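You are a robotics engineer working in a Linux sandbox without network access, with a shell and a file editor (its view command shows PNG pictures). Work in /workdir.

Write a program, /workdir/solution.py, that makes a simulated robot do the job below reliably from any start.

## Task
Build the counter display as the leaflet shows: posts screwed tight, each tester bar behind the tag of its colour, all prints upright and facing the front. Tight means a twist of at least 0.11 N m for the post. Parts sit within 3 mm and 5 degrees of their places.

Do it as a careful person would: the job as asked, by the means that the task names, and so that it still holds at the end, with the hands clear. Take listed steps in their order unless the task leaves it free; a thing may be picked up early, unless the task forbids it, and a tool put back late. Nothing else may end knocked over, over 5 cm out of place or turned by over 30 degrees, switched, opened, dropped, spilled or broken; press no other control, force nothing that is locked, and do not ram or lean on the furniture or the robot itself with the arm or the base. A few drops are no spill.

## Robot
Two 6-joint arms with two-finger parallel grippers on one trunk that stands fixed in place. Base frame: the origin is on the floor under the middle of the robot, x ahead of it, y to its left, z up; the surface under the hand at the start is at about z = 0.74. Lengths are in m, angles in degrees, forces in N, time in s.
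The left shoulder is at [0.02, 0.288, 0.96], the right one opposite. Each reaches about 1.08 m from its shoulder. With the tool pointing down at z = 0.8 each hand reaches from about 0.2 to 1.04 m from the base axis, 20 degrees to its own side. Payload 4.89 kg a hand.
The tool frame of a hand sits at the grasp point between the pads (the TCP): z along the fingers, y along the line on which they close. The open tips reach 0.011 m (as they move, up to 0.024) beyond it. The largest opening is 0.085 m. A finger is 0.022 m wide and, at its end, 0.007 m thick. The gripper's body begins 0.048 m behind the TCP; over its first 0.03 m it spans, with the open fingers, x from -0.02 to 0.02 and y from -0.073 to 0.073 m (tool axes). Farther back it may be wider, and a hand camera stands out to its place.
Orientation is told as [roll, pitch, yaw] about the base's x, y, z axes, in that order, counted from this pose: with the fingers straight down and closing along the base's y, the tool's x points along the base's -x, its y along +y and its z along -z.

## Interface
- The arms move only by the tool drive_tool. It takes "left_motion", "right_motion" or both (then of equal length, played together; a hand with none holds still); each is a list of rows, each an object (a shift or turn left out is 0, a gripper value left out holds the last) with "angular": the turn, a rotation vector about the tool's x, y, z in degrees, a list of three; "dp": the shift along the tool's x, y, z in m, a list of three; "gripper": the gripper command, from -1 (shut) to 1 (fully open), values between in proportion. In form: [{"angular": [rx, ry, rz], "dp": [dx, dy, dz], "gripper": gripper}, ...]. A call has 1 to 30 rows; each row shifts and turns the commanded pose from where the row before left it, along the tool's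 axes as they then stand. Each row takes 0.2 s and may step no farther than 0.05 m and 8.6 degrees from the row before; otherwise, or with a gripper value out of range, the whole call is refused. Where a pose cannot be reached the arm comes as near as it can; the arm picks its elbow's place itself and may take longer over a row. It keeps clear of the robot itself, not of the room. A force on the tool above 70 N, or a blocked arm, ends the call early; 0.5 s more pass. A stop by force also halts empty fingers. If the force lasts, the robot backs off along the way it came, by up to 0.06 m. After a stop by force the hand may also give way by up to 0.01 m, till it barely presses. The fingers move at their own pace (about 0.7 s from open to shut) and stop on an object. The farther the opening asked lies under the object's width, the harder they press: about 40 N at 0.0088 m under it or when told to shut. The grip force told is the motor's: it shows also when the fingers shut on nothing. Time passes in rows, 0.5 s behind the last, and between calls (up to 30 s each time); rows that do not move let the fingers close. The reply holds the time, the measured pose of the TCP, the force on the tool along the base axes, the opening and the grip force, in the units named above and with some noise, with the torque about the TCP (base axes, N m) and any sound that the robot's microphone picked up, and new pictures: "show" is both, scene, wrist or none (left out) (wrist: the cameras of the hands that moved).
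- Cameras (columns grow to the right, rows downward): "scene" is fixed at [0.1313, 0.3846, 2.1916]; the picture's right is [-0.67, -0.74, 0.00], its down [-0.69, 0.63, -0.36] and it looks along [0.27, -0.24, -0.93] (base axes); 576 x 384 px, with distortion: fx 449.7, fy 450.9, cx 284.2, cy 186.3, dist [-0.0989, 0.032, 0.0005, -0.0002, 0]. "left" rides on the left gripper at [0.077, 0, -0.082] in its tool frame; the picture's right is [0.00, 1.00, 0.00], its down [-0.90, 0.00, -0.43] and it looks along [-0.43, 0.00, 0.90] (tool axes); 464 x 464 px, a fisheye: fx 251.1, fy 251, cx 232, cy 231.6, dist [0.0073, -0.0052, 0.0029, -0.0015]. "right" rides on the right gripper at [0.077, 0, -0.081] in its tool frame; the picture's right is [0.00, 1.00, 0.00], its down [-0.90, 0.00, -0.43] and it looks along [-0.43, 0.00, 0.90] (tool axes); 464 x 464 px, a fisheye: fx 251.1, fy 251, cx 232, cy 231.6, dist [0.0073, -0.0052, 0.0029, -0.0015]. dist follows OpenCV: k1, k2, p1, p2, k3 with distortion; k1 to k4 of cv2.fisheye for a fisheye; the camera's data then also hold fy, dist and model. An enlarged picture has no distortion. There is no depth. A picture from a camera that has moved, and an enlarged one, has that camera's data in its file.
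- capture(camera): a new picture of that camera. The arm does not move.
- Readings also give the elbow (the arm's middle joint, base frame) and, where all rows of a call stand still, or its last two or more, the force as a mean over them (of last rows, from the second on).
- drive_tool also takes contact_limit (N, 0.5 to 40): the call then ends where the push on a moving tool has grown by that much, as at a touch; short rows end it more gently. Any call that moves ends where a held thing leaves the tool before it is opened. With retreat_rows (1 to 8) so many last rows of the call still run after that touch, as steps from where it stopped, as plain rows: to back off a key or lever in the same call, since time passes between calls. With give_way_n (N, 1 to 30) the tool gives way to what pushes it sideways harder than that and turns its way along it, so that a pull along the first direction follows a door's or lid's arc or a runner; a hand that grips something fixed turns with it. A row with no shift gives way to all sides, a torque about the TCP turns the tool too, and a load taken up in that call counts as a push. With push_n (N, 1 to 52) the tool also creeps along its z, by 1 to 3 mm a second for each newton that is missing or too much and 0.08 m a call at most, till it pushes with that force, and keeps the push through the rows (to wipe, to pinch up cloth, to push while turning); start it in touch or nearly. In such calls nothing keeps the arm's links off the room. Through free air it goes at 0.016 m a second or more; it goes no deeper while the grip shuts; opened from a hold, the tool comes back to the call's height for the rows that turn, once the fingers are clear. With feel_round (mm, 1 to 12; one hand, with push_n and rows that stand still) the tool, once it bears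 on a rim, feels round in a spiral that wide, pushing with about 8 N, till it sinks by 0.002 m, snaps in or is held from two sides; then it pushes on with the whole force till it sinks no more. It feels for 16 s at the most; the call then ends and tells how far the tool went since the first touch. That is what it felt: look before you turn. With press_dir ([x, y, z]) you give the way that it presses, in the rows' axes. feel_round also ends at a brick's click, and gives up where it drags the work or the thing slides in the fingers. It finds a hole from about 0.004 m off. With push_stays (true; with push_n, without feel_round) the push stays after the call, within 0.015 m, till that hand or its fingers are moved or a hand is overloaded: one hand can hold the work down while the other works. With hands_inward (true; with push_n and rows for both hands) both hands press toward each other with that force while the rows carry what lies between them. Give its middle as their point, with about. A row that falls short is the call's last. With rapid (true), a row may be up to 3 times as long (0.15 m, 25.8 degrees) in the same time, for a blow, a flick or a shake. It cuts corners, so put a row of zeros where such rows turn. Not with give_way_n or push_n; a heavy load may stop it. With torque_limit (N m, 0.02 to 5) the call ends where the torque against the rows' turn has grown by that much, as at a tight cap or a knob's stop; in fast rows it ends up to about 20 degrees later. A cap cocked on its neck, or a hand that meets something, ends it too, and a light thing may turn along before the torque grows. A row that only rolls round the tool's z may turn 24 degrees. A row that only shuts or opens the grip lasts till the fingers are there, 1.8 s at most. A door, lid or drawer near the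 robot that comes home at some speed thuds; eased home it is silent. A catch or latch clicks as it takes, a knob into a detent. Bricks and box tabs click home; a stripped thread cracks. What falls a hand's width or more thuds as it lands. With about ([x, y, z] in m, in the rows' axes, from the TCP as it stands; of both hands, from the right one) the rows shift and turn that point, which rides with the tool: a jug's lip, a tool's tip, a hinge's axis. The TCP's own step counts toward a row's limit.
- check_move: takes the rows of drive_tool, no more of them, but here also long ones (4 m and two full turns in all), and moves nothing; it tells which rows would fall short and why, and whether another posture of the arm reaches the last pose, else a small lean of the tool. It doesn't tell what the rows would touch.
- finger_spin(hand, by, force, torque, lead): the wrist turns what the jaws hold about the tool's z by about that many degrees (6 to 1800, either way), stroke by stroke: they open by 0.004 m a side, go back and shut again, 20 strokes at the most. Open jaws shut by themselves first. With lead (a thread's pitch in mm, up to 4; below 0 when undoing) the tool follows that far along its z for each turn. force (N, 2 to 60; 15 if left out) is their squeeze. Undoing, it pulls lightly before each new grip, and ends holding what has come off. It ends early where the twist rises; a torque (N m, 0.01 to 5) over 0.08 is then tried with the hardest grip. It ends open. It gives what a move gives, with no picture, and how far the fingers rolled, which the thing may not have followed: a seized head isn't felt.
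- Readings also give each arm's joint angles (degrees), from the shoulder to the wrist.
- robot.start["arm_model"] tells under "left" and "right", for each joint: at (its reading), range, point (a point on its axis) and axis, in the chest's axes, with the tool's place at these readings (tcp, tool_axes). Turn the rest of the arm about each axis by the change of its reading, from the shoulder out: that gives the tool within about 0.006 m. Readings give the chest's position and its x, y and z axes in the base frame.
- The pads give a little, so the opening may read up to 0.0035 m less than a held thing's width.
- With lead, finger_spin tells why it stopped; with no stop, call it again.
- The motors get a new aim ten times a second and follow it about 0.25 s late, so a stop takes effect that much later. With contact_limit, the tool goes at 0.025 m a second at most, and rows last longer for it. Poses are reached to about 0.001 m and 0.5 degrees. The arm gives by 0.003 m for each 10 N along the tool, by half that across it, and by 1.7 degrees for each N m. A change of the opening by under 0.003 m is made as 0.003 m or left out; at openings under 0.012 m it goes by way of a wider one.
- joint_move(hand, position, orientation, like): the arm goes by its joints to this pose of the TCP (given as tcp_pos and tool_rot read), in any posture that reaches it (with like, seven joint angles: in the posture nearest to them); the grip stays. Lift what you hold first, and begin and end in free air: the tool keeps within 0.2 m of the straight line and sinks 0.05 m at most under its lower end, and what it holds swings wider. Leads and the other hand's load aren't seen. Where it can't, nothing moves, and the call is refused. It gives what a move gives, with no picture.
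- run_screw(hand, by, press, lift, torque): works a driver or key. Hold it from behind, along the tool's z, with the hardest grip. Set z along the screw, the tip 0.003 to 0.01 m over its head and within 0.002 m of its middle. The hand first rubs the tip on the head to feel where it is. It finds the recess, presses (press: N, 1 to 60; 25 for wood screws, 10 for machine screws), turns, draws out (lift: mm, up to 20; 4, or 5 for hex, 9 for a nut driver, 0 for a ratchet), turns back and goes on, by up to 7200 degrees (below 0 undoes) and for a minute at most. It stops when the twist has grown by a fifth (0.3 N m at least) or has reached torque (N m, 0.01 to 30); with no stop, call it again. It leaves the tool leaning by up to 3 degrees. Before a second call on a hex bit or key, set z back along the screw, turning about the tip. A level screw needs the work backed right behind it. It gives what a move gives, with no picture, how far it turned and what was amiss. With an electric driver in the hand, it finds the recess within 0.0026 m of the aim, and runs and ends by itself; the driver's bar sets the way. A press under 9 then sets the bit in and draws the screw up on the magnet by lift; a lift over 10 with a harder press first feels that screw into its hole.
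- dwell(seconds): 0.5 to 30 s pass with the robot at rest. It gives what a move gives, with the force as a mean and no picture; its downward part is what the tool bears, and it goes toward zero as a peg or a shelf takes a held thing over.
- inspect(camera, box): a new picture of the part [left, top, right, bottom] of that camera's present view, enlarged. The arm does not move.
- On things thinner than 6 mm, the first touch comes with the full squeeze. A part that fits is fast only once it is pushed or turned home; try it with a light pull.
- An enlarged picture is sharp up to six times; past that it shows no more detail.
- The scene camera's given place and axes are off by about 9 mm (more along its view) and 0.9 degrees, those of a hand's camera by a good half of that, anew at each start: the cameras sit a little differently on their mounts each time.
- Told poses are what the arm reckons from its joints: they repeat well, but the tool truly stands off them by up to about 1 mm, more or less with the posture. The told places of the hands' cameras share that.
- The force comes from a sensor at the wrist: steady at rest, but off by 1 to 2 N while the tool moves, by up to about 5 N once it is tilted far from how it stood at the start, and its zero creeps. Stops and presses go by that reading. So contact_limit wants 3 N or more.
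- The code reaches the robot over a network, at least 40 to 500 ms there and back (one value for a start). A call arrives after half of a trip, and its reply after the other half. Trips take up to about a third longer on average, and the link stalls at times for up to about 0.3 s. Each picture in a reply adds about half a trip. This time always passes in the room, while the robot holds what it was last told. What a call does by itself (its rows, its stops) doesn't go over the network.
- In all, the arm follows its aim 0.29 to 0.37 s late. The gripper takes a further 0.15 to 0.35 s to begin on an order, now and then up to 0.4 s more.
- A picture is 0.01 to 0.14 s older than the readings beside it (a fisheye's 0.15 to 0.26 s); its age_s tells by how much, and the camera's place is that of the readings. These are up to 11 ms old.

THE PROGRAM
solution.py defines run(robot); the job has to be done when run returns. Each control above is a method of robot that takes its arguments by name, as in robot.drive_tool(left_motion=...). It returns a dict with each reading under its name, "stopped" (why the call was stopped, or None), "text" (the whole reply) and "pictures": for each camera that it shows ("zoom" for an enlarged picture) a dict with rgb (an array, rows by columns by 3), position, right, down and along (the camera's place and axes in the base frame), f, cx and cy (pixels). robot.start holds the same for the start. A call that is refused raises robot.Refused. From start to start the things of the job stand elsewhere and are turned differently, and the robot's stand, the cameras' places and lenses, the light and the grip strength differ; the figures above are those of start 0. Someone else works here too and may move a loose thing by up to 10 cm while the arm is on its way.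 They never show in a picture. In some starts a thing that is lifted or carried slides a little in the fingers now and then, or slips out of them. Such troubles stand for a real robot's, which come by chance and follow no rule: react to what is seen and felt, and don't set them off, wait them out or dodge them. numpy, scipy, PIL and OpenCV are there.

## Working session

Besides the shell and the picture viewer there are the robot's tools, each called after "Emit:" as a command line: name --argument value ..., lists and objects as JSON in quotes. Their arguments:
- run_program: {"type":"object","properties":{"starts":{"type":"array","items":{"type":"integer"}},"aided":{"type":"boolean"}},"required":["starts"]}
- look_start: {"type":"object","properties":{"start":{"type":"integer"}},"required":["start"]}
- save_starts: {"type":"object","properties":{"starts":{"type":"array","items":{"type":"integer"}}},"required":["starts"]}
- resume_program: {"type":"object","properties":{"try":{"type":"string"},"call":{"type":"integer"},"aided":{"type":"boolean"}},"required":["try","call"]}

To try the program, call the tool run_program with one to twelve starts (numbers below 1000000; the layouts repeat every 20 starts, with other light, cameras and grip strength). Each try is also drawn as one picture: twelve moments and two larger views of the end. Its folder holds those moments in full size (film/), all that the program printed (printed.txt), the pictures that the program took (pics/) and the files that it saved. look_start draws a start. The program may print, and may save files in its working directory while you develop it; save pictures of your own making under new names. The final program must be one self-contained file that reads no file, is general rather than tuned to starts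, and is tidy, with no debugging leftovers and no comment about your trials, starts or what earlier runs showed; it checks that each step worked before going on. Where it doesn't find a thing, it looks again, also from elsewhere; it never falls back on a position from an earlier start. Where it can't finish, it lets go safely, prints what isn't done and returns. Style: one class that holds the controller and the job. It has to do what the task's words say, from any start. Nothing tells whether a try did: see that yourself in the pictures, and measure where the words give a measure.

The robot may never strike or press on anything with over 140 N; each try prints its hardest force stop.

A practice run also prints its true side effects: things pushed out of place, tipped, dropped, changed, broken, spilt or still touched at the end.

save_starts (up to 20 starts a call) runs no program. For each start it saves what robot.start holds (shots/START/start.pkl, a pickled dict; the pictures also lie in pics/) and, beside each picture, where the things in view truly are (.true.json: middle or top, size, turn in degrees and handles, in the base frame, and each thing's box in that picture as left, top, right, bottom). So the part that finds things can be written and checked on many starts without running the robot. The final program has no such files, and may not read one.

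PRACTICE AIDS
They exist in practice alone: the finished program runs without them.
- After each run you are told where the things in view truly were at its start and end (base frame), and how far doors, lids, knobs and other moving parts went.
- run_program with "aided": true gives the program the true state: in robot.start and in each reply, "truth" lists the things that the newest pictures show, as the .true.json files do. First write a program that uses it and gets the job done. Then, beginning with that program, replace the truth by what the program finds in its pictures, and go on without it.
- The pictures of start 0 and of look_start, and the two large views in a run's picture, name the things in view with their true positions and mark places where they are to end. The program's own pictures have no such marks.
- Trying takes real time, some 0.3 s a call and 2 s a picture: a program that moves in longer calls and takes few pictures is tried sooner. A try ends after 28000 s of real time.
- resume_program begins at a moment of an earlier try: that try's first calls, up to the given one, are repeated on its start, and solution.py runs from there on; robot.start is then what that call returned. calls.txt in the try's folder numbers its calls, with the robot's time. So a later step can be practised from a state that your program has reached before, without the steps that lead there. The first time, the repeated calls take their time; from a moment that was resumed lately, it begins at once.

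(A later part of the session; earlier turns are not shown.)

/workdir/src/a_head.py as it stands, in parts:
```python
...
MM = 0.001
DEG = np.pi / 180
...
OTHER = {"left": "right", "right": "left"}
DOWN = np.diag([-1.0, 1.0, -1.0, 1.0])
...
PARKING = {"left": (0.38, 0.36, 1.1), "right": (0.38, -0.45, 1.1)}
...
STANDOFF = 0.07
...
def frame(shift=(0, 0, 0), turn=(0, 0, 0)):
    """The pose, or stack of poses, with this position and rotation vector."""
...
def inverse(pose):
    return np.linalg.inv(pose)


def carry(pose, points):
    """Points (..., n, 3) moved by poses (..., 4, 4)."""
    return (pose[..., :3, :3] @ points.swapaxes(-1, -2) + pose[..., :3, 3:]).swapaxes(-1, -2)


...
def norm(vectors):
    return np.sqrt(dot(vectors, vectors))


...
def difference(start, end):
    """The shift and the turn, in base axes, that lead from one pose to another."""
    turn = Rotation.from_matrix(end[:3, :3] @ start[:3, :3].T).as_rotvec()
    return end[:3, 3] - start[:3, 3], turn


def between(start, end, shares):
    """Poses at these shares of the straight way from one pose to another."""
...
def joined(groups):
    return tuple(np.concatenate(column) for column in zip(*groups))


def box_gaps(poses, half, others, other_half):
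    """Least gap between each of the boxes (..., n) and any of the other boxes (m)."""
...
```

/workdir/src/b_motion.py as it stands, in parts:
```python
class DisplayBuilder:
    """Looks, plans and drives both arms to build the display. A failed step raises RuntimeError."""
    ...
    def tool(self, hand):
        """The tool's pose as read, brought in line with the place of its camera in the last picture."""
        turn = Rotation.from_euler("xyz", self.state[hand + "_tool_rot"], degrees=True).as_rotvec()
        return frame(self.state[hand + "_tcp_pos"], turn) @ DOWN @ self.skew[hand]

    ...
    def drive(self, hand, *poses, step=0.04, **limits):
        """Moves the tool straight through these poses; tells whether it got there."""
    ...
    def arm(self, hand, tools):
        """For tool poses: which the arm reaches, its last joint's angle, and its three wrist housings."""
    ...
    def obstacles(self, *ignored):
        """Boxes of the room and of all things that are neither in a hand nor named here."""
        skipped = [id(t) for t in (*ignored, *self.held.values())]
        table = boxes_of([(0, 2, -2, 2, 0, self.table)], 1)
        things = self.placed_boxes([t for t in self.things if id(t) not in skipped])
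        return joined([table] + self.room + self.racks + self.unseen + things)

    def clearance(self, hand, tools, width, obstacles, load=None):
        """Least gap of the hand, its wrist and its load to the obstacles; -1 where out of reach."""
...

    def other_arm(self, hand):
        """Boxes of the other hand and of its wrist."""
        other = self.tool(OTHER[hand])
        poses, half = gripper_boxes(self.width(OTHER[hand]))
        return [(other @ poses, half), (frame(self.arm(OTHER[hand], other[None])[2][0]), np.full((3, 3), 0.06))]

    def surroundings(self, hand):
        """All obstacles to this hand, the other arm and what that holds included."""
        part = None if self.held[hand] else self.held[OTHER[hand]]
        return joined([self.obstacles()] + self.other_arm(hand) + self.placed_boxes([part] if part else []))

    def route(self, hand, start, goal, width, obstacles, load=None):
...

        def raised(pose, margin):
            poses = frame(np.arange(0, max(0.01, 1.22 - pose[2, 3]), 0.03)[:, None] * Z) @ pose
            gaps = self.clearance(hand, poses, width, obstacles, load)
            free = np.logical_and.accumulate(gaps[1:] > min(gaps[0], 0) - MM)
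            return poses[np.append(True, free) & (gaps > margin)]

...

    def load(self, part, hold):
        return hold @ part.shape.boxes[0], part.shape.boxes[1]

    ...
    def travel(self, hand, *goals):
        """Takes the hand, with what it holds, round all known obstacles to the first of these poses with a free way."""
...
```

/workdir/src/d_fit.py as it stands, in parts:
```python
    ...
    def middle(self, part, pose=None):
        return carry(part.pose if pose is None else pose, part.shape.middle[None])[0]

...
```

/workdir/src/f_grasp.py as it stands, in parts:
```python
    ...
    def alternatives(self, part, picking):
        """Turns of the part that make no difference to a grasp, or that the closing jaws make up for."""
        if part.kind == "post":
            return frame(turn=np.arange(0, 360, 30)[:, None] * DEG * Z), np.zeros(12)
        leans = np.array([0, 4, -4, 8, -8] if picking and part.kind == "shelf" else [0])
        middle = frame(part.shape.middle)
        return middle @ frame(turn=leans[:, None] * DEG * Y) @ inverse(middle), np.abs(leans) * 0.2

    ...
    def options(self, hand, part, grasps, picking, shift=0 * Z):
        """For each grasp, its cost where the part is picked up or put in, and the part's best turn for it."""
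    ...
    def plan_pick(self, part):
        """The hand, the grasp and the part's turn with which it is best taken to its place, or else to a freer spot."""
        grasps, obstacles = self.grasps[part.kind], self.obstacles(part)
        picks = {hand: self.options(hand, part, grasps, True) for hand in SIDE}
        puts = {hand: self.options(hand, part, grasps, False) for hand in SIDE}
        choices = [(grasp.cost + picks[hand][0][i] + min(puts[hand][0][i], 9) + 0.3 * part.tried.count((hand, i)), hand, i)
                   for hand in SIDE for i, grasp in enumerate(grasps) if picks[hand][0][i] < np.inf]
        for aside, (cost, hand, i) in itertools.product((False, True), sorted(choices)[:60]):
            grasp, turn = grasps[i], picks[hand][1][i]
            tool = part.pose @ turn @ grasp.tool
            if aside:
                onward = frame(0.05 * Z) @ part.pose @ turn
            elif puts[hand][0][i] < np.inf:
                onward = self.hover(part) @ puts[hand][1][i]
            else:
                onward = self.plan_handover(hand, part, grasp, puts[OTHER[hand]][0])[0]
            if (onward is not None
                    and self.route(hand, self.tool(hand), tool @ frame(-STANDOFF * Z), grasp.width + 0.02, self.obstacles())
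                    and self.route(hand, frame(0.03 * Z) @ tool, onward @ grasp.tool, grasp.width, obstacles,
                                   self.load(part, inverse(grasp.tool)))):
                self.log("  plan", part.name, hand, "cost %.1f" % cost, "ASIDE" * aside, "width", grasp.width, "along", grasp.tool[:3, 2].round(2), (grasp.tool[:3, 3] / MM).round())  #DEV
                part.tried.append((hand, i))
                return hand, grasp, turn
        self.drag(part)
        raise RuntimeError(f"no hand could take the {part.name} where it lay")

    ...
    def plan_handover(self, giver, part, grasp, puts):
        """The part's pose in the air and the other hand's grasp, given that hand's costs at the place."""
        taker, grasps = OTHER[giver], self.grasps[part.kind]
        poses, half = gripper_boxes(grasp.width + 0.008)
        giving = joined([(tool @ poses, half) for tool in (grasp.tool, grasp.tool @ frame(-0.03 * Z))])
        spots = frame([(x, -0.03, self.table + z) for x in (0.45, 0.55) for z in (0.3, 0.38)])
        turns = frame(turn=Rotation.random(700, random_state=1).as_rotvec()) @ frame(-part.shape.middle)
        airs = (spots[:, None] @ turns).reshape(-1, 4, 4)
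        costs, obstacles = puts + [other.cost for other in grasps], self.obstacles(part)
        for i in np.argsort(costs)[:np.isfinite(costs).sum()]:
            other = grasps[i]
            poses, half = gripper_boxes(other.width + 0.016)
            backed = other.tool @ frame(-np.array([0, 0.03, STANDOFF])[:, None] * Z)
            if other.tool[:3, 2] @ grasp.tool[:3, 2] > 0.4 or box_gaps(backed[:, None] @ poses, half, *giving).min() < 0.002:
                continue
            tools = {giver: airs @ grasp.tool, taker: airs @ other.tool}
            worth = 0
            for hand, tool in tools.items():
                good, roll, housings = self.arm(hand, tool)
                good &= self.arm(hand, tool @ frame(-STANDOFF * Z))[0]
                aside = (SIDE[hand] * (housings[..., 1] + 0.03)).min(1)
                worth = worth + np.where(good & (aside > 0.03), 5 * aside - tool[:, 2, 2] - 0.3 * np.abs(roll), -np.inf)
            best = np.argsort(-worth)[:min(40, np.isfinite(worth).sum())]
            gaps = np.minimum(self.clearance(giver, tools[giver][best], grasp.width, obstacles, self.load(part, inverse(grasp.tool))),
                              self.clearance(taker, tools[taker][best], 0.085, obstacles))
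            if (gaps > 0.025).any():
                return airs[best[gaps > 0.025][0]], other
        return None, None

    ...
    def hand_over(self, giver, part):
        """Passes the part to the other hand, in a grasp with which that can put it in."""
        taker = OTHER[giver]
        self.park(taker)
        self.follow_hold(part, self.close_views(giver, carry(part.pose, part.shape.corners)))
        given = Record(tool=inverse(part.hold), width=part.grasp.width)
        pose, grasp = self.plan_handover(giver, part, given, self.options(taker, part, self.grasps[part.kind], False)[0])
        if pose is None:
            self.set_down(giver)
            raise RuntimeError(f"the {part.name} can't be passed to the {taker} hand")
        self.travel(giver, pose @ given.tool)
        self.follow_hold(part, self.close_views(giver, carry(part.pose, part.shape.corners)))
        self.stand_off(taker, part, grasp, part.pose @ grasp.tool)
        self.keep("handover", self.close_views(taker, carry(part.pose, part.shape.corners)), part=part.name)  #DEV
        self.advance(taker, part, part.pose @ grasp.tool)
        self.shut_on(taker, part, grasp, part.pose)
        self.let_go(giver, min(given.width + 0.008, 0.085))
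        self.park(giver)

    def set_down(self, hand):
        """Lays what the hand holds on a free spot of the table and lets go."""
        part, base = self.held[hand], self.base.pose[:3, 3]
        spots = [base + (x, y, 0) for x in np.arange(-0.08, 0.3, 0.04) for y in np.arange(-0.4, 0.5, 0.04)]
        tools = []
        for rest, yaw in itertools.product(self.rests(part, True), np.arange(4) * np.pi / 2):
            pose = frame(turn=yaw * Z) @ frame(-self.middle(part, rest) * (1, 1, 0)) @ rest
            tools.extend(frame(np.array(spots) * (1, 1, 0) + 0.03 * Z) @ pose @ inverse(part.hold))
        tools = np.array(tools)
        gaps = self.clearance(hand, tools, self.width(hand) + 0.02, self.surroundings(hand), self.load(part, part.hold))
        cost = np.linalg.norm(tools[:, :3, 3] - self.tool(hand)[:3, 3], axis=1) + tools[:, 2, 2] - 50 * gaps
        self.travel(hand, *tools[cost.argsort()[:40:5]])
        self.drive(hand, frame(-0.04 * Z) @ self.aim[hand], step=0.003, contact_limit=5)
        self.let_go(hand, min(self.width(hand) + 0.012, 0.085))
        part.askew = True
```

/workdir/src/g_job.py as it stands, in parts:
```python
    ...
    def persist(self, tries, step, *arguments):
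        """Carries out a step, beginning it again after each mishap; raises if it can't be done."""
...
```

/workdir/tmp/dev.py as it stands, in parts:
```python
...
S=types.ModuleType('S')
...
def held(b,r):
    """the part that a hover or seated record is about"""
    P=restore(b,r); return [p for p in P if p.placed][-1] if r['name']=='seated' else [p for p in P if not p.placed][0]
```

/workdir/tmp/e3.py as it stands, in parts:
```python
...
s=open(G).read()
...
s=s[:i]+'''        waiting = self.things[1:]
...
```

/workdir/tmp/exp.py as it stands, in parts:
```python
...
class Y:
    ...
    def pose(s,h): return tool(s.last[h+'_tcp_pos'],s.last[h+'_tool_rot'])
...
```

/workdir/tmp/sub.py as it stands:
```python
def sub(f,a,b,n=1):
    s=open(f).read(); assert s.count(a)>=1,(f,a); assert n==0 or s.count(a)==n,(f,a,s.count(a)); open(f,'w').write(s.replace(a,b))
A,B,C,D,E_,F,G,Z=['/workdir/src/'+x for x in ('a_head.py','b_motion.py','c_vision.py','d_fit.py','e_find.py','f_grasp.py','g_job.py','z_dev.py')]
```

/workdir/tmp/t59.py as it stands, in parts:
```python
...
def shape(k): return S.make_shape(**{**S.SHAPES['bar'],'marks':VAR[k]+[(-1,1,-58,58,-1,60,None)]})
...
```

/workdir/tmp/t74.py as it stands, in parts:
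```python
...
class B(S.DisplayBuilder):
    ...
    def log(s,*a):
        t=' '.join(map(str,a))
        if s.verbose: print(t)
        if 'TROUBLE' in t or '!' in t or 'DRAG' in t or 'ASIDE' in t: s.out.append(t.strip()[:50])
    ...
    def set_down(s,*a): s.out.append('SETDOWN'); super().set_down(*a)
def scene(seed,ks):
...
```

```bash
cd /workdir/tmp; cat > t75.py <<'E'
from t74 import *
import t74
seed=int(sys.argv[2]); b,p,i=scene(seed,eval(sys.argv[1]))
calls=[]
r0=S.DisplayBuilder.route
def route(s,hand,start,goal,width,obs,load=None):
    w=r0(s,hand,start,goal,width,obs,load)
    if w is None and not calls:
        calls.append(1)
        print('no route',hand,'held',{h:v and v.name for h,v in s.held.items()})
        for nm,t in (('start',start),('goal',goal),('other',s.tool(S.OTHER[hand]))):
            h=hand if nm!='other' else S.OTHER[hand]
            print(nm,t[:3,3],'z',t[:3,2],'x',t[:3,0],'arm',s.arm(h,t[None])[0],np.degrees(s.arm(h,t[None])[1]), s.arm(h,t[None])[2][0].round(2).tolist())
            if nm!='other':
                poses=S.frame(np.arange(0,max(.01,1.22-t[2,3]),.03)[:,None]*S.Z)@t
                print('   raised',(s.clearance(hand,poses,width,obs,load)*1e3).round())
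        a,c=start,goal
        rolls=s.arm(hand,np.array([a,c]))[1]; a,c=np.array([a,c])@S.frame(turn=-rolls[:,None]*S.Z)
        sh=np.linspace(0,1,21)[:,None]; poses=S.between(a,c,sh[:,0])@S.frame(turn=(rolls[0]+sh*(rolls[1]-rolls[0]))*S.Z)
        print('   cross',(s.clearance(hand,poses,width,obs,load)*1e3).round())
    return w
B.route=route
try: b.persist(1,b.install,p)
except RuntimeError as e: print(e)
E
for s in 7 31 35; do python t75.py "[3,4]" $s 2>&1 | cut -c1-250; done; for s in 6 17 26 37; do python t75.py "[1,2,5,6,15]" $s 2>&1 | cut -c1-250; done
```

```text
no route right held {'left': 'post', 'right': None}
start [ 0.42 -0.07  1.13] z [ 0.29  0.84 -0.45] x [ 0.16 -0.5  -0.85] arm [ True] [-67.87] [[0.34, -0.28, 1.24], [0.26, -0.28, 1.18], [0.27, -0.41, 1.18]]
   raised [30. 30. 30. 30.]
goal [ 0.38 -0.45  1.1 ] z [ 0.  0. -1.] x [-1.  0.  0.] arm [ True] [-29.86] [[0.38, -0.45, 1.34], [0.29, -0.4, 1.34], [0.23, -0.52, 1.34]]
   raised [30. 30. 30. 30.]
other [ 0.45 -0.02  1.05] z [-0.01 -0.86 -0.51] x [ 0.33  0.48 -0.81] arm [ True] [85.36] [[0.45, 0.19, 1.17], [0.36, 0.21, 1.14], [0.39, 0.34, 1.14]]
   cross [30. 30. 30. 30. 24. 16.  9.  4. -0. -3. -5. -5. -4. -3.  0.  4.  8. 13. 19. 25. 30.]
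no free way for the right hand
no route right held {'left': 'post', 'right': None}
start [ 0.42 -0.07  1.13] z [ 0.29  0.84 -0.45] x [ 0.16 -0.5  -0.85] arm [ True] [-67.87] [[0.34, -0.28, 1.24], [0.26, -0.28, 1.18], [0.27, -0.41, 1.18]]
   raised [30. 30. 30. 30.]
goal [ 0.38 -0.45  1.1 ] z [ 0.  0. -1.] x [-1.  0.  0.] arm [ True] [-29.86] [[0.38, -0.45, 1.34], [0.29, -0.4, 1.34], [0.23, -0.52, 1.34]]
   raised [30. 30. 30. 30.]
other [ 0.45 -0.02  1.05] z [-0.01 -0.86 -0.51] x [ 0.33  0.48 -0.81] arm [ True] [85.36] [[0.45, 0.19, 1.17], [0.36, 0.21, 1.14], [0.39, 0.34, 1.14]]
   cross [30. 30. 30. 30. 24. 16.  9.  4. -0. -3. -5. -5. -4. -3.  0.  4.  8. 13. 19. 25. 30.]
no free way for the right hand
no route right held {'left': 'post', 'right': None}
start [ 0.38 -0.45  1.1 ] z [ 0.  0. -1.] x [-1.  0.  0.] arm [ True] [-29.86] [[0.38, -0.45, 1.34], [0.29, -0.4, 1.34], [0.23, -0.52, 1.34]]
   raised [30. 30. 30. 30.]
goal [ 0.5  -0.1   1.14] z [ 0.59  0.78 -0.21] x [-0.04 -0.23 -0.97] arm [ True] [-21.33] [[0.36, -0.29, 1.19], [0.33, -0.29, 1.09], [0.33, -0.42, 1.09]]
   raised [11.  3.  4.]
other [ 0.53 -0.05  1.17] z [-0.45 -0.71 -0.54] x [ 0.39  0.39 -0.84] arm [ True] [125.44] [[0.64, 0.12, 1.3], [0.55, 0.15, 1.34], [0.58, 0.27, 1.34]]
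   cross [ 30.  23.  15.   7.   1.  -5.  -9. -12. -13. -13. -10.  -6.   0.   9.  19.  30.  30.  30.  30.  25.  11.]
no free way for the right hand
no route left held {'left': None, 'right': 'shelf'}
start [0.41 0.04 1.12] z [ 0.45 -0.89  0.04] x [-0.06 -0.07 -1.  ] arm [ True] [-7.8] [[0.31, 0.26, 1.11], [0.31, 0.26, 1.01], [0.33, 0.39, 1.01]]
   raised [30. 30. 30. 30.]
goal [0.38 0.36 1.1 ] z [ 0.  0. -1.] x [-1.  0.  0.] arm [ True] [13.55] [[0.38, 0.36, 1.34], [0.28, 0.34, 1.34], [0.25, 0.47, 1.34]]
   raised [30. 30. 30. 30.]
other [ 0.46 -0.04  1.17] z [-0.42  0.74 -0.53] x [-0.18  0.51  0.84] arm [ True] [58.28] [[0.56, -0.22, 1.3], [0.48, -0.23, 1.35], [0.49, -0.36, 1.35]]
   cross [   30. -1000. -1000. -1000. -1000. -1000. -1000. -1000. -1000. -1000. -1000. -1000. -1000. -1000. -1000.   -11.    -0.    12.    26.    30.    30.]
no free way for the left hand
no route right held {'left': 'header', 'right': None}
start [ 0.41 -0.13  1.14] z [ 0.33  0.76 -0.55] x [ 0.93 -0.37  0.06] arm [ True] [-152.73] [[0.33, -0.31, 1.28], [0.24, -0.3, 1.23], [0.23, -0.44, 1.23]]
   raised [30. 30. 30.]
goal [ 0.38 -0.45  1.1 ] z [ 0.  0. -1.] x [-1.  0.  0.] arm [ True] [-29.86] [[0.38, -0.45, 1.34], [0.29, -0.4, 1.34], [0.23, -0.52, 1.34]]
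   raised [30. 30. 30. 30.]
other [ 0.46 -0.01  1.15] z [-0.16 -0.53 -0.83] x [-0.93  0.37 -0.06] arm [ True] [2.11] [[0.5, 0.12, 1.35], [0.4, 0.15, 1.35], [0.45, 0.28, 1.35]]
   cross [30. 24. 16. 10.  5.  1. -2. -4. -5. -6. -5. -4. -2.  0.  3.  7. 11. 16. 21. 26. 30.]
no free way for the right hand
no route left held {'left': None, 'right': 'shelf'}
start [0.41 0.04 1.12] z [ 0.45 -0.89  0.04] x [-0.06 -0.07 -1.  ] arm [ True] [-7.8] [[0.31, 0.26, 1.11], [0.31, 0.26, 1.01], [0.33, 0.39, 1.01]]
   raised [30. 30. 30. 30.]
goal [0.38 0.36 1.1 ] z [ 0.  0. -1.] x [-1.  0.  0.] arm [ True] [13.55] [[0.38, 0.36, 1.34], [0.28, 0.34, 1.34], [0.25, 0.47, 1.34]]
   raised [30. 30. 30. 30.]
other [ 0.46 -0.04  1.17] z [-0.42  0.74 -0.53] x [-0.18  0.51  0.84] arm [ True] [58.28] [[0.56, -0.22, 1.3], [0.48, -0.23, 1.35], [0.49, -0.36, 1.35]]
   cross [   30. -1000. -1000. -1000. -1000. -1000. -1000. -1000. -1000. -1000. -1000. -1000. -1000. -1000. -1000.   -11.    -0.    12.    26.    30.    30.]
no free way for the left hand
no route left held {'left': None, 'right': 'shelf'}
start [ 0.47 -0.    1.11] z [ 0.93 -0.35  0.08] x [ 0.23  0.43 -0.87] arm [ True] [30.36] [[0.25, 0.08, 1.09], [0.25, 0.08, 1.0], [0.34, 0.18, 1.0]]
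   raised [30. 30. 30. 24.]
goal [0.38 0.36 1.1 ] z [ 0.  0. -1.] x [-1.  0.  0.] arm [ True] [13.55] [[0.38, 0.36, 1.34], [0.28, 0.34, 1.34], [0.25, 0.47, 1.34]]
   raised [30. 30. 30. 30.]
other [ 0.58 -0.02  1.09] z [-0.5   0.55 -0.67] x [-0.83 -0.05  0.56] arm [ True] [7.94] [[0.7, -0.16, 1.26], [0.61, -0.17, 1.31], [0.64, -0.3, 1.31]]
   cross [30. 30. 30. 21. 12.  4. -1. -6. -8. -9. -9. -7. -3.  3. 10. 19. 25. 30. 30. 30. 30.]
no free way for the left hand
```

```bash
cd /workdir; cp -r src tmp/src_032; cd tmp; cat > e1.py <<'E'
from sub import *
s=open(B).read()
a=s.index("        def raised(pose, margin):"); b=s.index("    def load(self, part, hold):")
s=s[:a]+'''        def withdrawn(pose, way, margin):
            farthest = max(0.01, 1.22 - pose[2, 3]) if way[2] == 1 else 0.15
            poses = frame(np.arange(0, farthest, 0.03)[:, None] * way) @ pose
            gaps = self.clearance(hand, poses, width, obstacles, load)
            free = np.logical_and.accumulate(gaps[1:] > min(gaps[0], 0) - MM)
            return list(poses[np.append(True, free) & (gaps > margin)])

        def crossing(a, b, bulge, twist=0 * Z):
            rolls = self.arm(hand, np.array([a, b]))[1]
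            a, b = np.array([a, b]) @ frame(turn=-rolls[:, None] * Z)
            shift, turn = map(norm, difference(a, b))
            count = (shift + norm(bulge)) / 0.02 + (turn + np.ptp(rolls) + 2 * norm(twist)) / (5 * DEG)
            shares = np.linspace(0, 1, int(count) + 2)[:, None]
            poses = between(a, b, shares[:, 0]) @ frame(turn=(rolls[0] + shares * (rolls[1] - rolls[0])) * Z)
            return frame(np.sin(np.pi * shares) * bulge) @ poses @ frame(turn=np.sin(np.pi * shares) * twist)

        def length(way):
            a, b, bulge = way[:3]
            return a[2, 3] + b[2, 3] + norm(a[:3, 3] - b[:3, 3]) + 1.5 * norm(bulge)

        def plain(margin):
            bulges = [up * Z - near * X for up in (0, 0.06, 0.12) for near in (0, 0.1, 0.2)]
            return itertools.product(withdrawn(start, Z, margin), withdrawn(goal, Z, margin), bulges)

        def swerving(margin):
            ends = [withdrawn(pose, Z, margin) + withdrawn(pose, -pose[:3, 2], margin) for pose in (start, goal)]
            swerves = [self.random.normal(0, spread, (120, 3)) for spread in (0.08, 0.3)]
            return zip(*[self.random.choice(poses, 120) for poses in ends], *swerves) if all(ends) else []

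        for ways, margin in itertools.product((plain, swerving), (0.025, 0.015, 0.006)):
            for way in sorted(ways(margin), key=length)[:300]:
                poses = crossing(*way)
                if all(self.clearance(hand, some, width, obstacles, load).min() > margin for some in (poses[::5], poses)):
                    if ways is swerving: self.log("  !swerve", hand, margin)  #DEV
                    return [poses[0], *poses[:-1:5], poses[-1], poses[-1], goal]
        return None

'''+s[b:]
open(B,'w').write(s)
sub(F,"Rotation.random(700, random_state=1)","Rotation.random(700, random_state=self.random)")
s=open(F).read()
a=s.index("        spots = [base + (x, y, 0)"); b=s.index("        self.drive(hand, frame(-0.04 * Z) @ self.aim[hand], step=0.003, contact_limit=5)")
s=s[:a]+'''        spots = frame([base + (x, y, 0.03) for x in np.arange(-0.12, 0.3, 0.05) for y in np.arange(-0.4, 0.5, 0.05)])
        rests = (self.rests(part, True)[:, None] @ self.alternatives(part, False)[0]).reshape(-1, 4, 4)
        lying = [rest for rest in rests if (rest @ inverse(part.hold))[2, 2] < -0.5] or [DOWN @ part.hold]
        tools = []
        for rest, yaw in itertools.product(lying, np.arange(4) * np.pi / 2):
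            foot = (*self.middle(part, rest)[:2], carry(rest, part.shape.corners)[:, 2].min())
            tools.extend(spots @ frame(turn=yaw * Z) @ inverse(frame(foot)) @ rest @ inverse(part.hold))
        tools, width = np.array(tools), self.width(hand) + 0.02
        gaps = self.clearance(hand, tools, width, self.surroundings(hand), self.load(part, part.hold))
        cost = norm(tools[:, :3, 3] - self.tool(hand)[:3, 3]) + tools[:, 2, 2] - 50 * gaps
        self.travel(hand, *tools[cost.argsort()[:40:5]])
'''+s[b:]
open(F,'w').write(s)
E
python e1.py; python t74.py "[3,4]" "range(60)" 2>&1 | cut -c1-250 & python t74.py "[1,2,5,6,15]" "range(60)" 2>&1 | cut -c1-250 > o2.txt; wait; cat o2.txt
```

```text
0 L17 post ok [ -11. -458.   13.] 7s DRAG post right [14.  6.  0.] [ 0.  0. -1.] TROUBLE no hand could take the post where it lay
7 L18 post ok [ -58. -401.   13.] 3s HANDOVER !swerve right 0.025
all:479: UserWarning: Gimbal lock detected. Setting third angle to zero since it is not possible to uniquely determine all angles.
all:491: UserWarning: Gimbal lock detected. Setting third angle to zero since it is not possible to uniquely determine all angles.
15 L18 post ok [-128. -481.   13.] 17s DRAG post right [10. 23.  0.] [ 0.  0. -1.] TROUBLE no hand could take the post where it lay
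18 L17 post ok [ -69. -467.   13.] 26s DRAG post right [111.  46.   0.] [ 0.  0. -1.] TROUBLE no hand could take the post where it lay
31 L10 post ok [209. -24.  13.] 3s HANDOVER !swerve right 0.025
35 L2 post ok [99. 16. 30.] 3s HANDOVER !swerve right 0.025
46 L10 post ok [ 143. -118.   13.] 4s DRAG post right [15.  0.  0.] [ 0.  0. -1.] TROUBLE no hand could take the post where it lay
54 L6 post ok [ 241. -110.   13.] 3s HANDOVER !cramped left TROUBLE no free way for the left hand !swerve left 0.006
56 L7 post ok [193. -26.  13.] 3s HANDOVER !cramped left TROUBLE no free way for the left hand !swerve left 0.006
Counter({('post', 'ok', ''): 53, ('post', 'ok', 'H'): 7})
5 L13 header ok [194. -58.  11.] 2s !swerve right 0.006 HANDOVER
7 L18 shelf ok [-43. 490.  30.] 1s !swerve left 0.025 HANDOVER
9 L8 header ok [ 263. -279.   11.] 3s DRAG header right [-25.   0.   0.] [ 0.    0.26 -0 TROUBLE no hand could take the header where it lay HANDOVER
13 L17 header ok [ 280. -279.   11.] 4s DRAG header right [-70.   0.   0.] [ 0.26 -0.   -0 TROUBLE no hand could take the header where it lay HANDOVER
27 L0 shelf ok [-78. 513.  30.] 3s DRAG shelf left [-11. -11.  -0.] [ 0.    0.26 -0.9 TROUBLE no hand could take the shelf where it lay HANDOVER
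28 L13 header ok [ 352. -292.   11.] 3s DRAG header right [-42.  17.   0.] [ 0.5  -0.   -0 TROUBLE no hand could take the header where it lay HANDOVER
37 L3 shelf ok [ 44. 457.  11.] 2s HANDOVER !swerve left 0.025
55 L19 header ok [ 280. -173.   11.] 1s DRAG header right [15.  0.  0.] [ 0.    0.26 -0.97 TROUBLE no hand could take the header where it lay HANDOVER !swerve right 0.006
57 L1 shelf ok [-129.  502.   30.] 0s !swerve left 0.015 HANDOVER
Counter({('shelf', 'ok', 'H'): 25, ('header', 'ok', 'H'): 13, ('cheek', 'ok', ''): 12, ('cheek', 'ok', 'H'): 10})
```

```bash
cd /workdir/tmp; python - <<'E'
from sub import *
sub(B,"*poses[:-1:5], poses[-1]","*poses[:-1:3], poses[-1]")
E
for s in 54 56; do python t75.py "[3,4]" $s 2>&1 | cut -c1-250; done
```

```text
no route left held {'left': None, 'right': 'post'}
start [0.38 0.36 1.1 ] z [ 0.  0. -1.] x [-1.  0.  0.] arm [ True] [13.55] [[0.38, 0.36, 1.34], [0.28, 0.34, 1.34], [0.25, 0.47, 1.34]]
   raised [30. 30. 30. 30.]
goal [0.38 0.02 1.03] z [ 0.78 -0.62  0.09] x [ 0.24  0.15 -0.96] arm [ True] [14.82] [[0.2, 0.17, 1.01], [0.2, 0.17, 0.91], [0.28, 0.28, 0.91]]
   raised [ 1. -5. -6.  1.  1.  1.  1.]
other [ 0.41 -0.01  1.08] z [-0.39  0.54 -0.75] x [ 0.72 -0.33 -0.61] arm [ True] [-136.91] [[0.5, -0.14, 1.26], [0.41, -0.17, 1.28], [0.45, -0.3, 1.28]]
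   cross [   30.    30.    24.    10.    -2.   -13. -1000. -1000. -1000. -1000. -1000. -1000. -1000. -1000. -1000. -1000. -1000. -1000. -1000. -1000.     1.]
no free way for the left hand
no route left held {'left': None, 'right': 'post'}
start [0.38 0.36 1.1 ] z [ 0.  0. -1.] x [-1.  0.  0.] arm [ True] [13.55] [[0.38, 0.36, 1.34], [0.28, 0.34, 1.34], [0.25, 0.47, 1.34]]
   raised [30. 30. 30. 30.]
goal [0.38 0.02 1.03] z [ 0.78 -0.62  0.09] x [ 0.24  0.15 -0.96] arm [ True] [14.82] [[0.2, 0.17, 1.01], [0.2, 0.17, 0.91], [0.28, 0.28, 0.91]]
   raised [ 1. -5. -6.  1.  1.  1.  1.]
other [ 0.41 -0.01  1.08] z [-0.39  0.54 -0.75] x [ 0.72 -0.33 -0.61] arm [ True] [-136.91] [[0.5, -0.14, 1.26], [0.41, -0.17, 1.28], [0.45, -0.3, 1.28]]
   cross [   30.    30.    24.    10.    -2.   -13. -1000. -1000. -1000. -1000. -1000. -1000. -1000. -1000. -1000. -1000. -1000. -1000. -1000. -1000.     1.]
no free way for the left hand
```

```bash
cd /workdir/tmp; python - <<'E'
from sub import *
sub(F,'''            gaps = np.minimum(self.clearance(giver, tools[giver][best], grasp.width, obstacles, self.load(part, inverse(grasp.tool))),
                              self.clearance(taker, tools[taker][best], 0.085, obstacles))
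''','''            gaps = np.min([self.clearance(hand, tool[best] @ frame(-back * Z), 0.085, obstacles, load)
                           for hand, tool in tools.items() for back in (0, STANDOFF)], axis=0)
''')
sub(F,'''        costs, obstacles = puts + [other.cost for other in grasps], self.obstacles(part)
''','''        costs, obstacles = puts + [other.cost for other in grasps], self.obstacles(part)
        airs = airs[box_gaps(airs[:, None] @ part.shape.boxes[0], part.shape.boxes[1], *obstacles).min(1) > 0.025]
''')
sub(F,"0.085, obstacles, load)\n                           for hand, tool","0.085, obstacles)\n                           for hand, tool")
E
python t74.py "[3,4]" "range(50,200)" 2>&1 | grep -v Gimbal | grep -v "DRAG.*lay$" | cut -c1-250 & python t74.py "[1,2,5,6,15]" "range(60,200)" 2>&1 | grep -v Gimbal| grep -v "DRAG.*lay HANDOVER$"| grep -v "DRAG.*lay$" | cut -c1-250 > o2.txt; wait; cat o2.txt
```

```text
54 L6 post ok [ 241. -110.   13.] 3s HANDOVER !swerve left 0.025
56 L7 post ok [193. -26.  13.] 3s HANDOVER !swerve left 0.025
60 L3 post ok [-146. -462.   13.] 6s !swerve left 0.015 HANDOVER !cramped left !swerve left 0.006
69 L1 post FAIL [ -94. -451.   13.] 11s !cramped left TROUBLE no free way for the left hand
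75 L13 post ok [194.  28.  13.] 23s DRAG post left [ -0. -70.  -0.] [ 0.5  -0.   -0.87 TROUBLE no hand could take the post where it lay HANDOVER !swerve left 0.006
79 L2 post ok [ 175. -109.   13.] 3s HANDOVER !swerve right 0.025
87 L12 post ok [-116. -461.   13.] 3s DRAG post right [14.  6.  0.] [ 0.  0. -1.] TROUBLE no hand could take the post where it lay HANDOVER
113 L5 post ok [-193. -433.   13.] 2s HANDOVER !swerve right 0.025
121 L5 post ok [ 149. -123.   13.] 2s HANDOVER !swerve left 0.025
132 L17 post ok [85. 63. 30.] 3s HANDOVER !swerve left 0.025
138 L12 post ok [219.  18.  13.] 7s DRAG post right [-6. 14.  0.] [ 0.35  0.35 -0.87] TROUBLE no hand could take the post where it lay !swerve right 0.006
140 L12 post ok [ 95. -10.  30.] 2s HANDOVER !swerve left 0.025
153 L13 post ok [-189. -480.   13.] 6s DRAG post left [14.  6.  0.] [-0.   -0.5  -0.87] TROUBLE no hand could take the post where it lay !swerve left 0.025 HANDOVER
159 L17 post ok [ 148. -171.   13.] 4s HANDOVER !swerve left 0.025
163 L8 post ok [ 252. -116.   13.] 37s DRAG post left [-42. -17.  -0.] [ 0.5  -0.   -0.87 TROUBLE no hand could take the post where it lay HANDOVER
177 L13 post ok [134.   3.  13.] 2s HANDOVER !swerve left 0.025
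183 L19 post ok [215. -65.  13.] 2s HANDOVER !swerve left 0.025
185 L5 post ok [-27. 101.  30.] 2s HANDOVER !swerve left 0.025
Counter({('post', 'ok', ''): 126, ('post', 'ok', 'H'): 23, ('post', 'FAIL', ''): 1})
72 L19 header ok [39.  6. 28.] 26s DRAG header right [45.  0.  0.] [-0.26  0.   -0.97 TROUBLE no hand could take the header where it lay DRAG header left [-10. -23.  -0.] [-0.26  0.   -0. !swerve right 0.015 DRAG header left [45.  0.  0.] [-0.18 -0.1
79 L2 header ok [ 235. -167.   11.] 2s !swerve right 0.015 HANDOVER
124 L17 shelf FAIL [ 27. 473.  11.] 375s HANDOVER SETDOWN TROUBLE the shelf can't be passed to the right han TROUBLE no hand can get at the shelf
126 L6 cheek FAIL [-96.  89.  24.] 2s !cramped right TROUBLE no free way for the right hand
130 L14 shelf ok [-144.   76.   11.] 2s HANDOVER !swerve left 0.015
133 L10 header ok [282. -41.  11.] 0s !swerve right 0.025 HANDOVER
148 L1 shelf ok [-42. 346.  11.] 2s HANDOVER !swerve right 0.025
Counter({('shelf', 'ok', 'H'): 58, ('header', 'ok', 'H'): 38, ('cheek', 'ok', 'H'): 27, ('cheek', 'ok', ''): 15, ('shelf', 'FAIL', 'H'): 1, ('cheek', 'FAIL', ''): 1})
```

```bash
cd /workdir/tmp; python t74.py "[3,4]" "[69]" v 2>&1 | head -8 | cut -c1-200;  python t75.py "[3,4]" 69 2>&1 | cut -c1-250; python t74.py "[1,2,5,6,15]" "[126]" v 2>&1 | head -8 | cut -c1-200;  python t75.py "[1,2,5,6,15]" 126 2>&1 | cut -c1-250; timeout 60 python -u t74.py "[1,2,5,6,15]" "[124]" v 2>&1 | head -8 | cut -c1-200
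```

```text
  plan post left cost 9.1  width 0.022 along [-0.87  0.   -0.5 ] [17.  0. 40.]
  !cramped left
  !cramped left
  TROUBLE no free way for the left hand
  plan post left cost 9.1  width 0.022 along [ 0.87  0.   -0.5 ] [-17.   0.  40.]
  !cramped left
  !cramped left
  TROUBLE no free way for the left hand
no route left held {'left': None, 'right': None}
start [0.38 0.36 1.1 ] z [ 0.  0. -1.] x [-1.  0.  0.] arm [ True] [13.55] [[0.38, 0.36, 1.34], [0.28, 0.34, 1.34], [0.25, 0.47, 1.34]]
   raised [30. 30. 30. 30.]
goal [ 0.47 -0.31  0.83] z [ 0.47  0.17 -0.87] x [-0.82 -0.29 -0.5 ] arm [ True] [-77.25] [[0.36, -0.35, 1.04], [0.31, -0.27, 1.03], [0.42, -0.2, 1.03]]
   raised [    4.    -4.   -13.   -21.   -21.   -21.   -20.   -13.   -38.   -38. -1000. -1000. -1000.]
other [ 0.38 -0.45  1.1 ] z [ 0.  0. -1.] x [-1.  0.  0.] arm [ True] [-29.86] [[0.38, -0.45, 1.34], [0.29, -0.4, 1.34], [0.23, -0.52, 1.34]]
   cross [30. 30. 30. 30. 30. 30. 30. 30. 30. 30. 30. 30. 30. 30. 30. 30. 30. 30. 30. 28.  4.]
no free way for the left hand
  plan cheek right cost 4.7  width 0.062 along [ 0.    0.87 -0.5 ] [ 35. -16.  64.]
  !cramped right
  !cramped right
  TROUBLE no free way for the right hand
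  plan cheek right cost 5.0  width 0.062 along [ 0.    0.87 -0.5 ] [ 35. -16.  64.]
  !cramped right
  !cramped right
  TROUBLE no free way for the right hand
no route right held {'left': None, 'right': None}
start [ 0.38 -0.45  1.1 ] z [ 0.  0. -1.] x [-1.  0.  0.] arm [ True] [-29.86] [[0.38, -0.45, 1.34], [0.29, -0.4, 1.34], [0.23, -0.52, 1.34]]
   raised [30. 30. 30. 30.]
goal [0.51 0.24 0.84] z [ 0.22 -0.45 -0.87] x [ 0.38 -0.78  0.5 ] arm [ True] [-58.52] [[0.46, 0.35, 1.05], [0.4, 0.27, 1.08], [0.51, 0.19, 1.08]]
   raised [  -10.   -19.   -26.   -26.   -26.   -25. -1000. -1000. -1000. -1000. -1000. -1000. -1000.]
other [0.38 0.36 1.1 ] z [ 0.  0. -1.] x [-1.  0.  0.] arm [ True] [13.55] [[0.38, 0.36, 1.34], [0.28, 0.34, 1.34], [0.25, 0.47, 1.34]]
   cross [ 30.  30.  30.  30.  30.  30.  30.  30.  30.  30.  30.  30.  30.  30.  30.  30.  30.  16.  17.   9. -10.]
no free way for the right hand
  plan shelf left cost 9.7  width 0.056 along [ 0.   -0.26  0.97] [ 0.  4. -4.]
  shut left 0.056 40 [0.0, 0.0, 0.0]
  TROUBLE the shelf can't be passed to the right hand
```

```bash
cd /workdir/tmp; python - <<'E'
from sub import *
sub(B,'''    def other_arm(self, hand):
        """Boxes of the other hand and of its wrist."""
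        other = self.tool(OTHER[hand])
''','''    def other_arm(self, hand, parked=False):
        """Boxes of the other hand and of its wrist, where they are or where they will be parked."""
        other = frame(PARKING[OTHER[hand]]) @ DOWN if parked else self.tool(OTHER[hand])
''')
sub(F,'''            if (onward is not None
                    and self.route(hand, self.tool(hand), tool @ frame(-STANDOFF * Z), grasp.width + 0.02, self.obstacles())
''','''            around = joined([self.obstacles()] + self.other_arm(hand, parked=True))
            if (onward is not None
                    and self.route(hand, self.tool(hand), tool @ frame(-STANDOFF * Z), grasp.width + 0.02, around)
''')
sub(F,'''        pose, grasp = self.plan_handover(giver, part, given, self.options(taker, part, self.grasps[part.kind], False)[0])
        if pose is None:
            self.set_down(giver)
''','''        puts = self.options(taker, part, self.grasps[part.kind], False)[0]
        for _ in range(8):
            pose, grasp = self.plan_handover(giver, part, given, puts)
            if grasp:
                break
        else:
            self.set_down(giver)
''')
E
cat > t76.py <<'E'
from t74 import *
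# force a set-down after the first pick, then go on
ks=eval(sys.argv[1]); C=collections.Counter()
for seed in eval(sys.argv[2]):
    b,p,i=scene(seed,ks); b.verbose=len(sys.argv)>3; t=time.time()
    try:
        h=b.persist(4,b.pick,p); b.set_down(h); tool=b.aim[h]@S.frame(S.STANDOFF*S.Z)
        low=S.carry(p.pose,p.shape.corners)[:,2].min(); p.pose[2,3]+=b.table+.001-low
        info='z%s at%s low%.0f'%(tool[:3,2].round(1),((b.middle(p)-b.base.pose[:3,3])*1e3).round(),(low-b.table)*1e3); b.out=[]
        b.persist(4,b.install,p); ok='ok'
    except RuntimeError as e: ok='FAIL '+str(e)
    C[p.kind,ok]+=1
    print(seed,'L%d'%i,p.name,ok,info,'%.0fs'%(time.time()-t),*list(dict.fromkeys(b.out))[:4],flush=True)
print(C)
E
(timeout 250 python t74.py "[3,4]" "[69]"; timeout 250 python t74.py "[1,2,5,6,15]" "[124,126]") 2>&1 | grep -v Gimbal | cut -c1-200 > o2.txt & timeout 500 python t76.py "list(range(1,16))" "range(24)" 2>&1 | grep -v Gimbal | cut -c1-170; wait; cat o2.txt
```

```text
Traceback (most recent call last):
  File "/workdir/tmp/t76.py", line 13, in <module>
    print(seed,'L%d'%i,p.name,ok,info,'%.0fs'%(time.time()-t),*list(dict.fromkeys(b.out))[:4],flush=True)
                                 ^^^^
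NameError: name 'info' is not defined
Counter({('post', 'ok', 'H'): 1})
124 L17 shelf ok [ 27. 473.  11.] 2s HANDOVER !swerve left 0.025
Counter({('shelf', 'ok', 'H'): 1, ('cheek', 'ok', 'H'): 1})
```

```bash
cd /workdir/tmp; sed -i 's/b.verbose=len(sys.argv)>3; t=time.time()$/b.verbose=len(sys.argv)>3; t=time.time(); info=""/' t76.py; timeout 100 python t76.py "list(range(1,16))" "range(1)" v 2>&1 | grep -v Gimbal | cut -c1-170
```

```text
(no output)
```

```bash
cd /workdir/tmp; uptime; ps aux --sort=-%cpu | head -5 | cut -c1-150; timeout -s INT 40 python -u t76.py "list(range(1,16))" "range(1)" v > o1.txt 2>&1; cut -c1-170 o1.txt | tail -30
```

```text
 22:16:39 up 14:24,  0 users,  load average: 0.80, 0.42, 0.65
USER       PID %CPU %MEM    VSZ   RSS TTY      STAT START   TIME COMMAND
root      8684  0.5  0.0      0     0 ?        I    19:24   1:02 [kdamond.0]
root         1  0.5  0.3  66568 14172 ?        S<Ll 07:52   4:39 /process_api --firecracker-init --addr 0.0.0.0:2024 --max-ws-buffer-size 32768 --bloc
root        43  0.0  0.0      0     0 ?        SN   07:52   0:43 [khugepaged]
Traceback (most recent call last):
  File "/workdir/tmp/t76.py", line 7, in <module>
    h=b.persist(4,b.pick,p); b.set_down(h); tool=b.aim[h]@S.frame(S.STANDOFF*S.Z)
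  File "all", line 1761, in persist
  File "all", line 1534, in pick
  File "all", line 1519, in approach
  File "all", line 1404, in plan_pick
  File "/workdir/tmp/t74.py", line 24, in drag
    def drag(s,p): s.want=0.001; super().drag(p)
                                 ~~~~~~~~~~~~^^^
  File "all", line 1433, in drag
  File "all", line 1425, in plan_drag
  File "all", line 542, in clearance
  File "all", line 235, in box_gaps
  File "all", line 173, in carry
KeyboardInterrupt
```

```bash
cd /workdir/tmp; cat > t77.py <<'E'
from t74 import *
for seed in eval(sys.argv[2]):
    b,p,i=scene(seed,eval(sys.argv[1])); print(seed,'L',i,p.name,((b.middle(p)-b.base.pose[:3,3])*1e3).round(),p.pose[:3,:3].round(2).tolist(),b.base.pose[:3,3])
E
python t77.py "list(range(1,16))" "range(1)"; cat /workdir/src/e_trace.py
```

```text
0 L 17 oat tag [ -2. -94.  22.] [[0.0, 1.0, -0.09], [-0.0, 0.09, 1.0], [1.0, 0.0, 0.0]] [0.69 0.13 0.74]

    # ------------------------------------------------------------------ tracing a part that has fallen

    def watch(self, part):
        """Takes overviews of the part's way to its place, to compare with if it should fall."""
        ends = np.array([self.middle(part), self.middle(part, self.place(part))])[:, :2]
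        area = np.ravel([ends.min(0) - 0.13, ends.max(0) + 0.13], "F")
        part.before = Record(pose=part.pose, area=area, views=self.look_over(area, 3))
        for view in part.before.views:
            del view.edge_distance, view.rgb

    def look_again(self, before):
        """Takes the same overviews anew."""
        views = []
        for view in before.views:
            self.park(OTHER[view.hand])
            self.grip(view.hand, 0.085)
            self.travel(view.hand, view.tool)
            views.append(self.photograph(view.hand, self.corners_of(before.area)))
        return views

    def novelty(self, old, new):
        """How much each pixel of a picture differs from an older one, from 0 to 1."""
        rays = new.rays @ new.camera[:3, :3].T
        floor = new.camera[:3, 3] + rays * (new.camera[2, 3] - self.table) / np.maximum(-rays[..., 2:], 0.3)
        warp = cv2.resize(np.float32(project(old, floor)[0]), new.hues.shape[1::-1])
        then, around = cv2.remap(old.hues, warp, None, cv2.INTER_LINEAR), np.ones((3, 3))
        then += np.median(new.hues - then, axis=(0, 1))
        excess = (new.hues - np.clip(new.hues, cv2.erode(then, around), cv2.dilate(then, around))) / (0.05, 0.05, 0.22)
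        return 1 - np.exp(-(excess ** 2).sum(2))

    def unmoved(self, part, views):
        """Whether the overviews are as before where the part stood then."""
        changes = []
        for old, sight in zip(part.before.views, self.sights(views, part)):
            _, at, _, free = self.sample(sight, carry(part.before.pose, part.shape.spot))
            changes.extend(self.novelty(old, sight[0])[at][free])
        self.log("  unmoved", len(changes), np.mean(changes).round(2))  #DEV
        return len(changes) > 50 and np.mean(changes) < 0.2

    def new_space(self, part, views):
        """The first of a block of cells over the table, and how surely each holds something new; NaN where unseen."""
        low, high = part.before.area[::2] - 0.15, part.before.area[1::2] + 0.15
        origin, counts = np.append(low, self.table + CELL / 2), np.int32(np.append(high - low, 0.33) / CELL)
        layer = origin + CELL * np.moveaxis(np.indices((1, *counts[1:])), 0, -1)[0]
        least, seen = np.ones(counts, np.float32), np.zeros(counts, np.uint8)
        for old, sight in zip(part.before.views, self.sights(views, part)):
            vacated = np.zeros(old.hues.shape[:2], np.uint8)
            for corners in carry(part.before.pose, part.shape.corners).reshape(-1, 8, 3):
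                cv2.fillConvexPoly(vacated, cv2.convexHull(np.int32(project(sight[0], corners)[0].round())), 1)
            image = np.where(cv2.dilate(vacated, np.ones((7, 7))), np.nan, self.novelty(old, sight[0]))
            for i in range(counts[0]):
                _, at, _, free = self.sample(sight, layer + i * CELL * X)
                novelty = np.where(free, image[at], np.nan)
                least[i], seen[i] = np.fmin(least[i], novelty), seen[i] + np.isfinite(novelty)
        return origin, np.where((seen > 1) | (least < 0.3), least, np.nan)

    def filling(self, part, origin, space, lump):
        """Poses, turned any way, in which the part fills a lump of the new space."""
        shape, pick = part.shape, self.random.integers
        space = np.pad(ndimage.maximum_filter(np.nan_to_num(space, nan=0.5), 2), 1)
        probes = np.concatenate([shape.spot[:20], shape.point[:20]])

        def fill(poses, step=1):
            index = np.clip((carry(poses, probes[::step]) - origin) / CELL + 2, 0, np.array(space.shape) - 1)
            return space[tuple(np.moveaxis(index.astype(int), -1, 0))].mean(1)

        def scatter(turns):
            poses = turns[pick(len(turns), size=100000)]
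            anchors = carry(poses, shape.spot[pick(len(shape.spot), size=(len(poses), 1))])[:, 0]
            poses[:, :3, 3] = lump[pick(len(lump), size=len(poses))] - anchors
            return best_of(poses, 7000, lambda some: fill(some, 4))

        yaws = frame(turn=np.arange(90)[:, None] * 4 * DEG * Z)
        level = (yaws[:, None] @ frame(turn=np.array([0 * Z, 90 * X, -90 * X, 90 * Y, -90 * Y, 180 * Y]) * DEG)).reshape(-1, 4, 4)
        result = []
        for turns in (level, frame(turn=Rotation.random(20000, random_state=self.random).as_rotvec())):
            poses = best_of(np.concatenate([scatter(turns) for _ in range(6)]), 6000, fill)
            for spread in (0.005, 0.003):
                steps = self.random.normal(size=(2, 12, len(poses), 3)) * spread
                middle = frame(shape.middle)
                tried = poses @ middle @ frame(steps[0], steps[1] * 2 / shape.size * (turns is not level)) @ inverse(middle)
                poses = tried[np.argmax([fill(some) for some in tried], axis=0), np.arange(len(poses))]
                result.append(poses)
        return np.concatenate(result), fill

    def upset(self, part, pose):
        """From 0 to 1, how far a pose is turned from the part's last known one."""
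        kept = (pose[:3, :3] * part.pose[:3, :3]).sum(0)
        return (1 - kept[2]) / 2 if part.kind == "post" else (3 - kept.sum()) / 4

    def fit_lump(self, part, views, origin, space, lump):
        """The part's best pose in a lump of the new space, and its score."""
        sights, (poses, fill) = self.sights(views, part), self.filling(part, origin, space, lump)
        lean, fits = min(0.008 / part.shape.size / DEG, 6), []
        for pose in self.shortlist(part, poses, sights, 3, lean):
            for flipped in self.flips(part, pose):
                fit, score = self.settle(part, flipped, sights, 1.5, lean / 2, 1.5, lean / 2)
                fits.append((fit, score * (0.5 + 0.5 * fill(fit[None])[0]) - self.doubt(part, fit)))
        return max(fits, key=lambda fit: fit[1] - (0.12 if part.kind == "shelf" else 0.05) * self.upset(part, fit[0]))

    def lumps(self, part, origin, space):
        """The likeliest lumps of new space, as their cells: large, resting on something and near the fall."""
        solid = space > 0.6
        labels = ndimage.label(ndimage.maximum_filter(solid, 4))[0] * solid
        least = 20 + 0.05 * np.prod(2 * part.shape.boxes[1] / CELL, axis=1).sum()
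        lumps = [origin + CELL * np.argwhere(labels == label) for label in np.flatnonzero(np.bincount(labels[solid]) > least)]
        lumps = [lump for lump in lumps if box_gaps(frame(lump[::3]), 0 * Z, *self.obstacles(part)).min() < 0.025]
        lumps.sort(key=lambda lump: np.linalg.norm((lump.mean(0) - self.middle(part))[:2]) / 0.12 - np.log(len(lump)))
        return lumps[:3]

    def trace(self, part):
        """Finds the part, however it lies, where the overviews have changed. Tells whether it is there."""
        overviews, unseen, best = self.look_again(part.before), self.unseen, (None, MAYBE, [])
        self.keep("before", part.before.views, part=part.name, pose=part.before.pose, area=part.before.area)  #DEV
        self.keep("again", overviews, part=part.name)  #DEV
        if self.unmoved(part, overviews):
            part.pose, part.lost = part.before.pose, self.doubt(part, part.before.pose) > 0
            return not part.lost
        origin, space = self.new_space(part, overviews)
        lumps = self.lumps(part, origin, space)
        self.unseen = [boxes_of([np.ravel([lump.min(0), lump.max(0)], "F")], 1) for lump in lumps]
        for lump in lumps:
            middle = (lump.min(0) + lump.max(0)) / 2
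            views = self.look_over(square(middle, 0.02 + part.shape.size / 2), 4, middle[2] - self.table)
            pose, score = self.fit_lump(part, views or overviews, origin, space, lump)
            self.log("  trace %s %.2f" % (part.name, score), len(lump), self.brief(part, pose), self.error(part, pose))  #DEV
            best = max(best, (pose, score, views), key=lambda fit: fit[1])
            if best[1] > SEEN:
                break
        self.unseen = unseen
        if best[0] is not None:
            part.odds = np.array([-0.3 * self.upset(part, pose) for pose in self.flips(part, best[0])])
            part.pose, part.lost, part.askew = best[0], False, True
            self.read_print(part, best[2])
        return not part.lost
```

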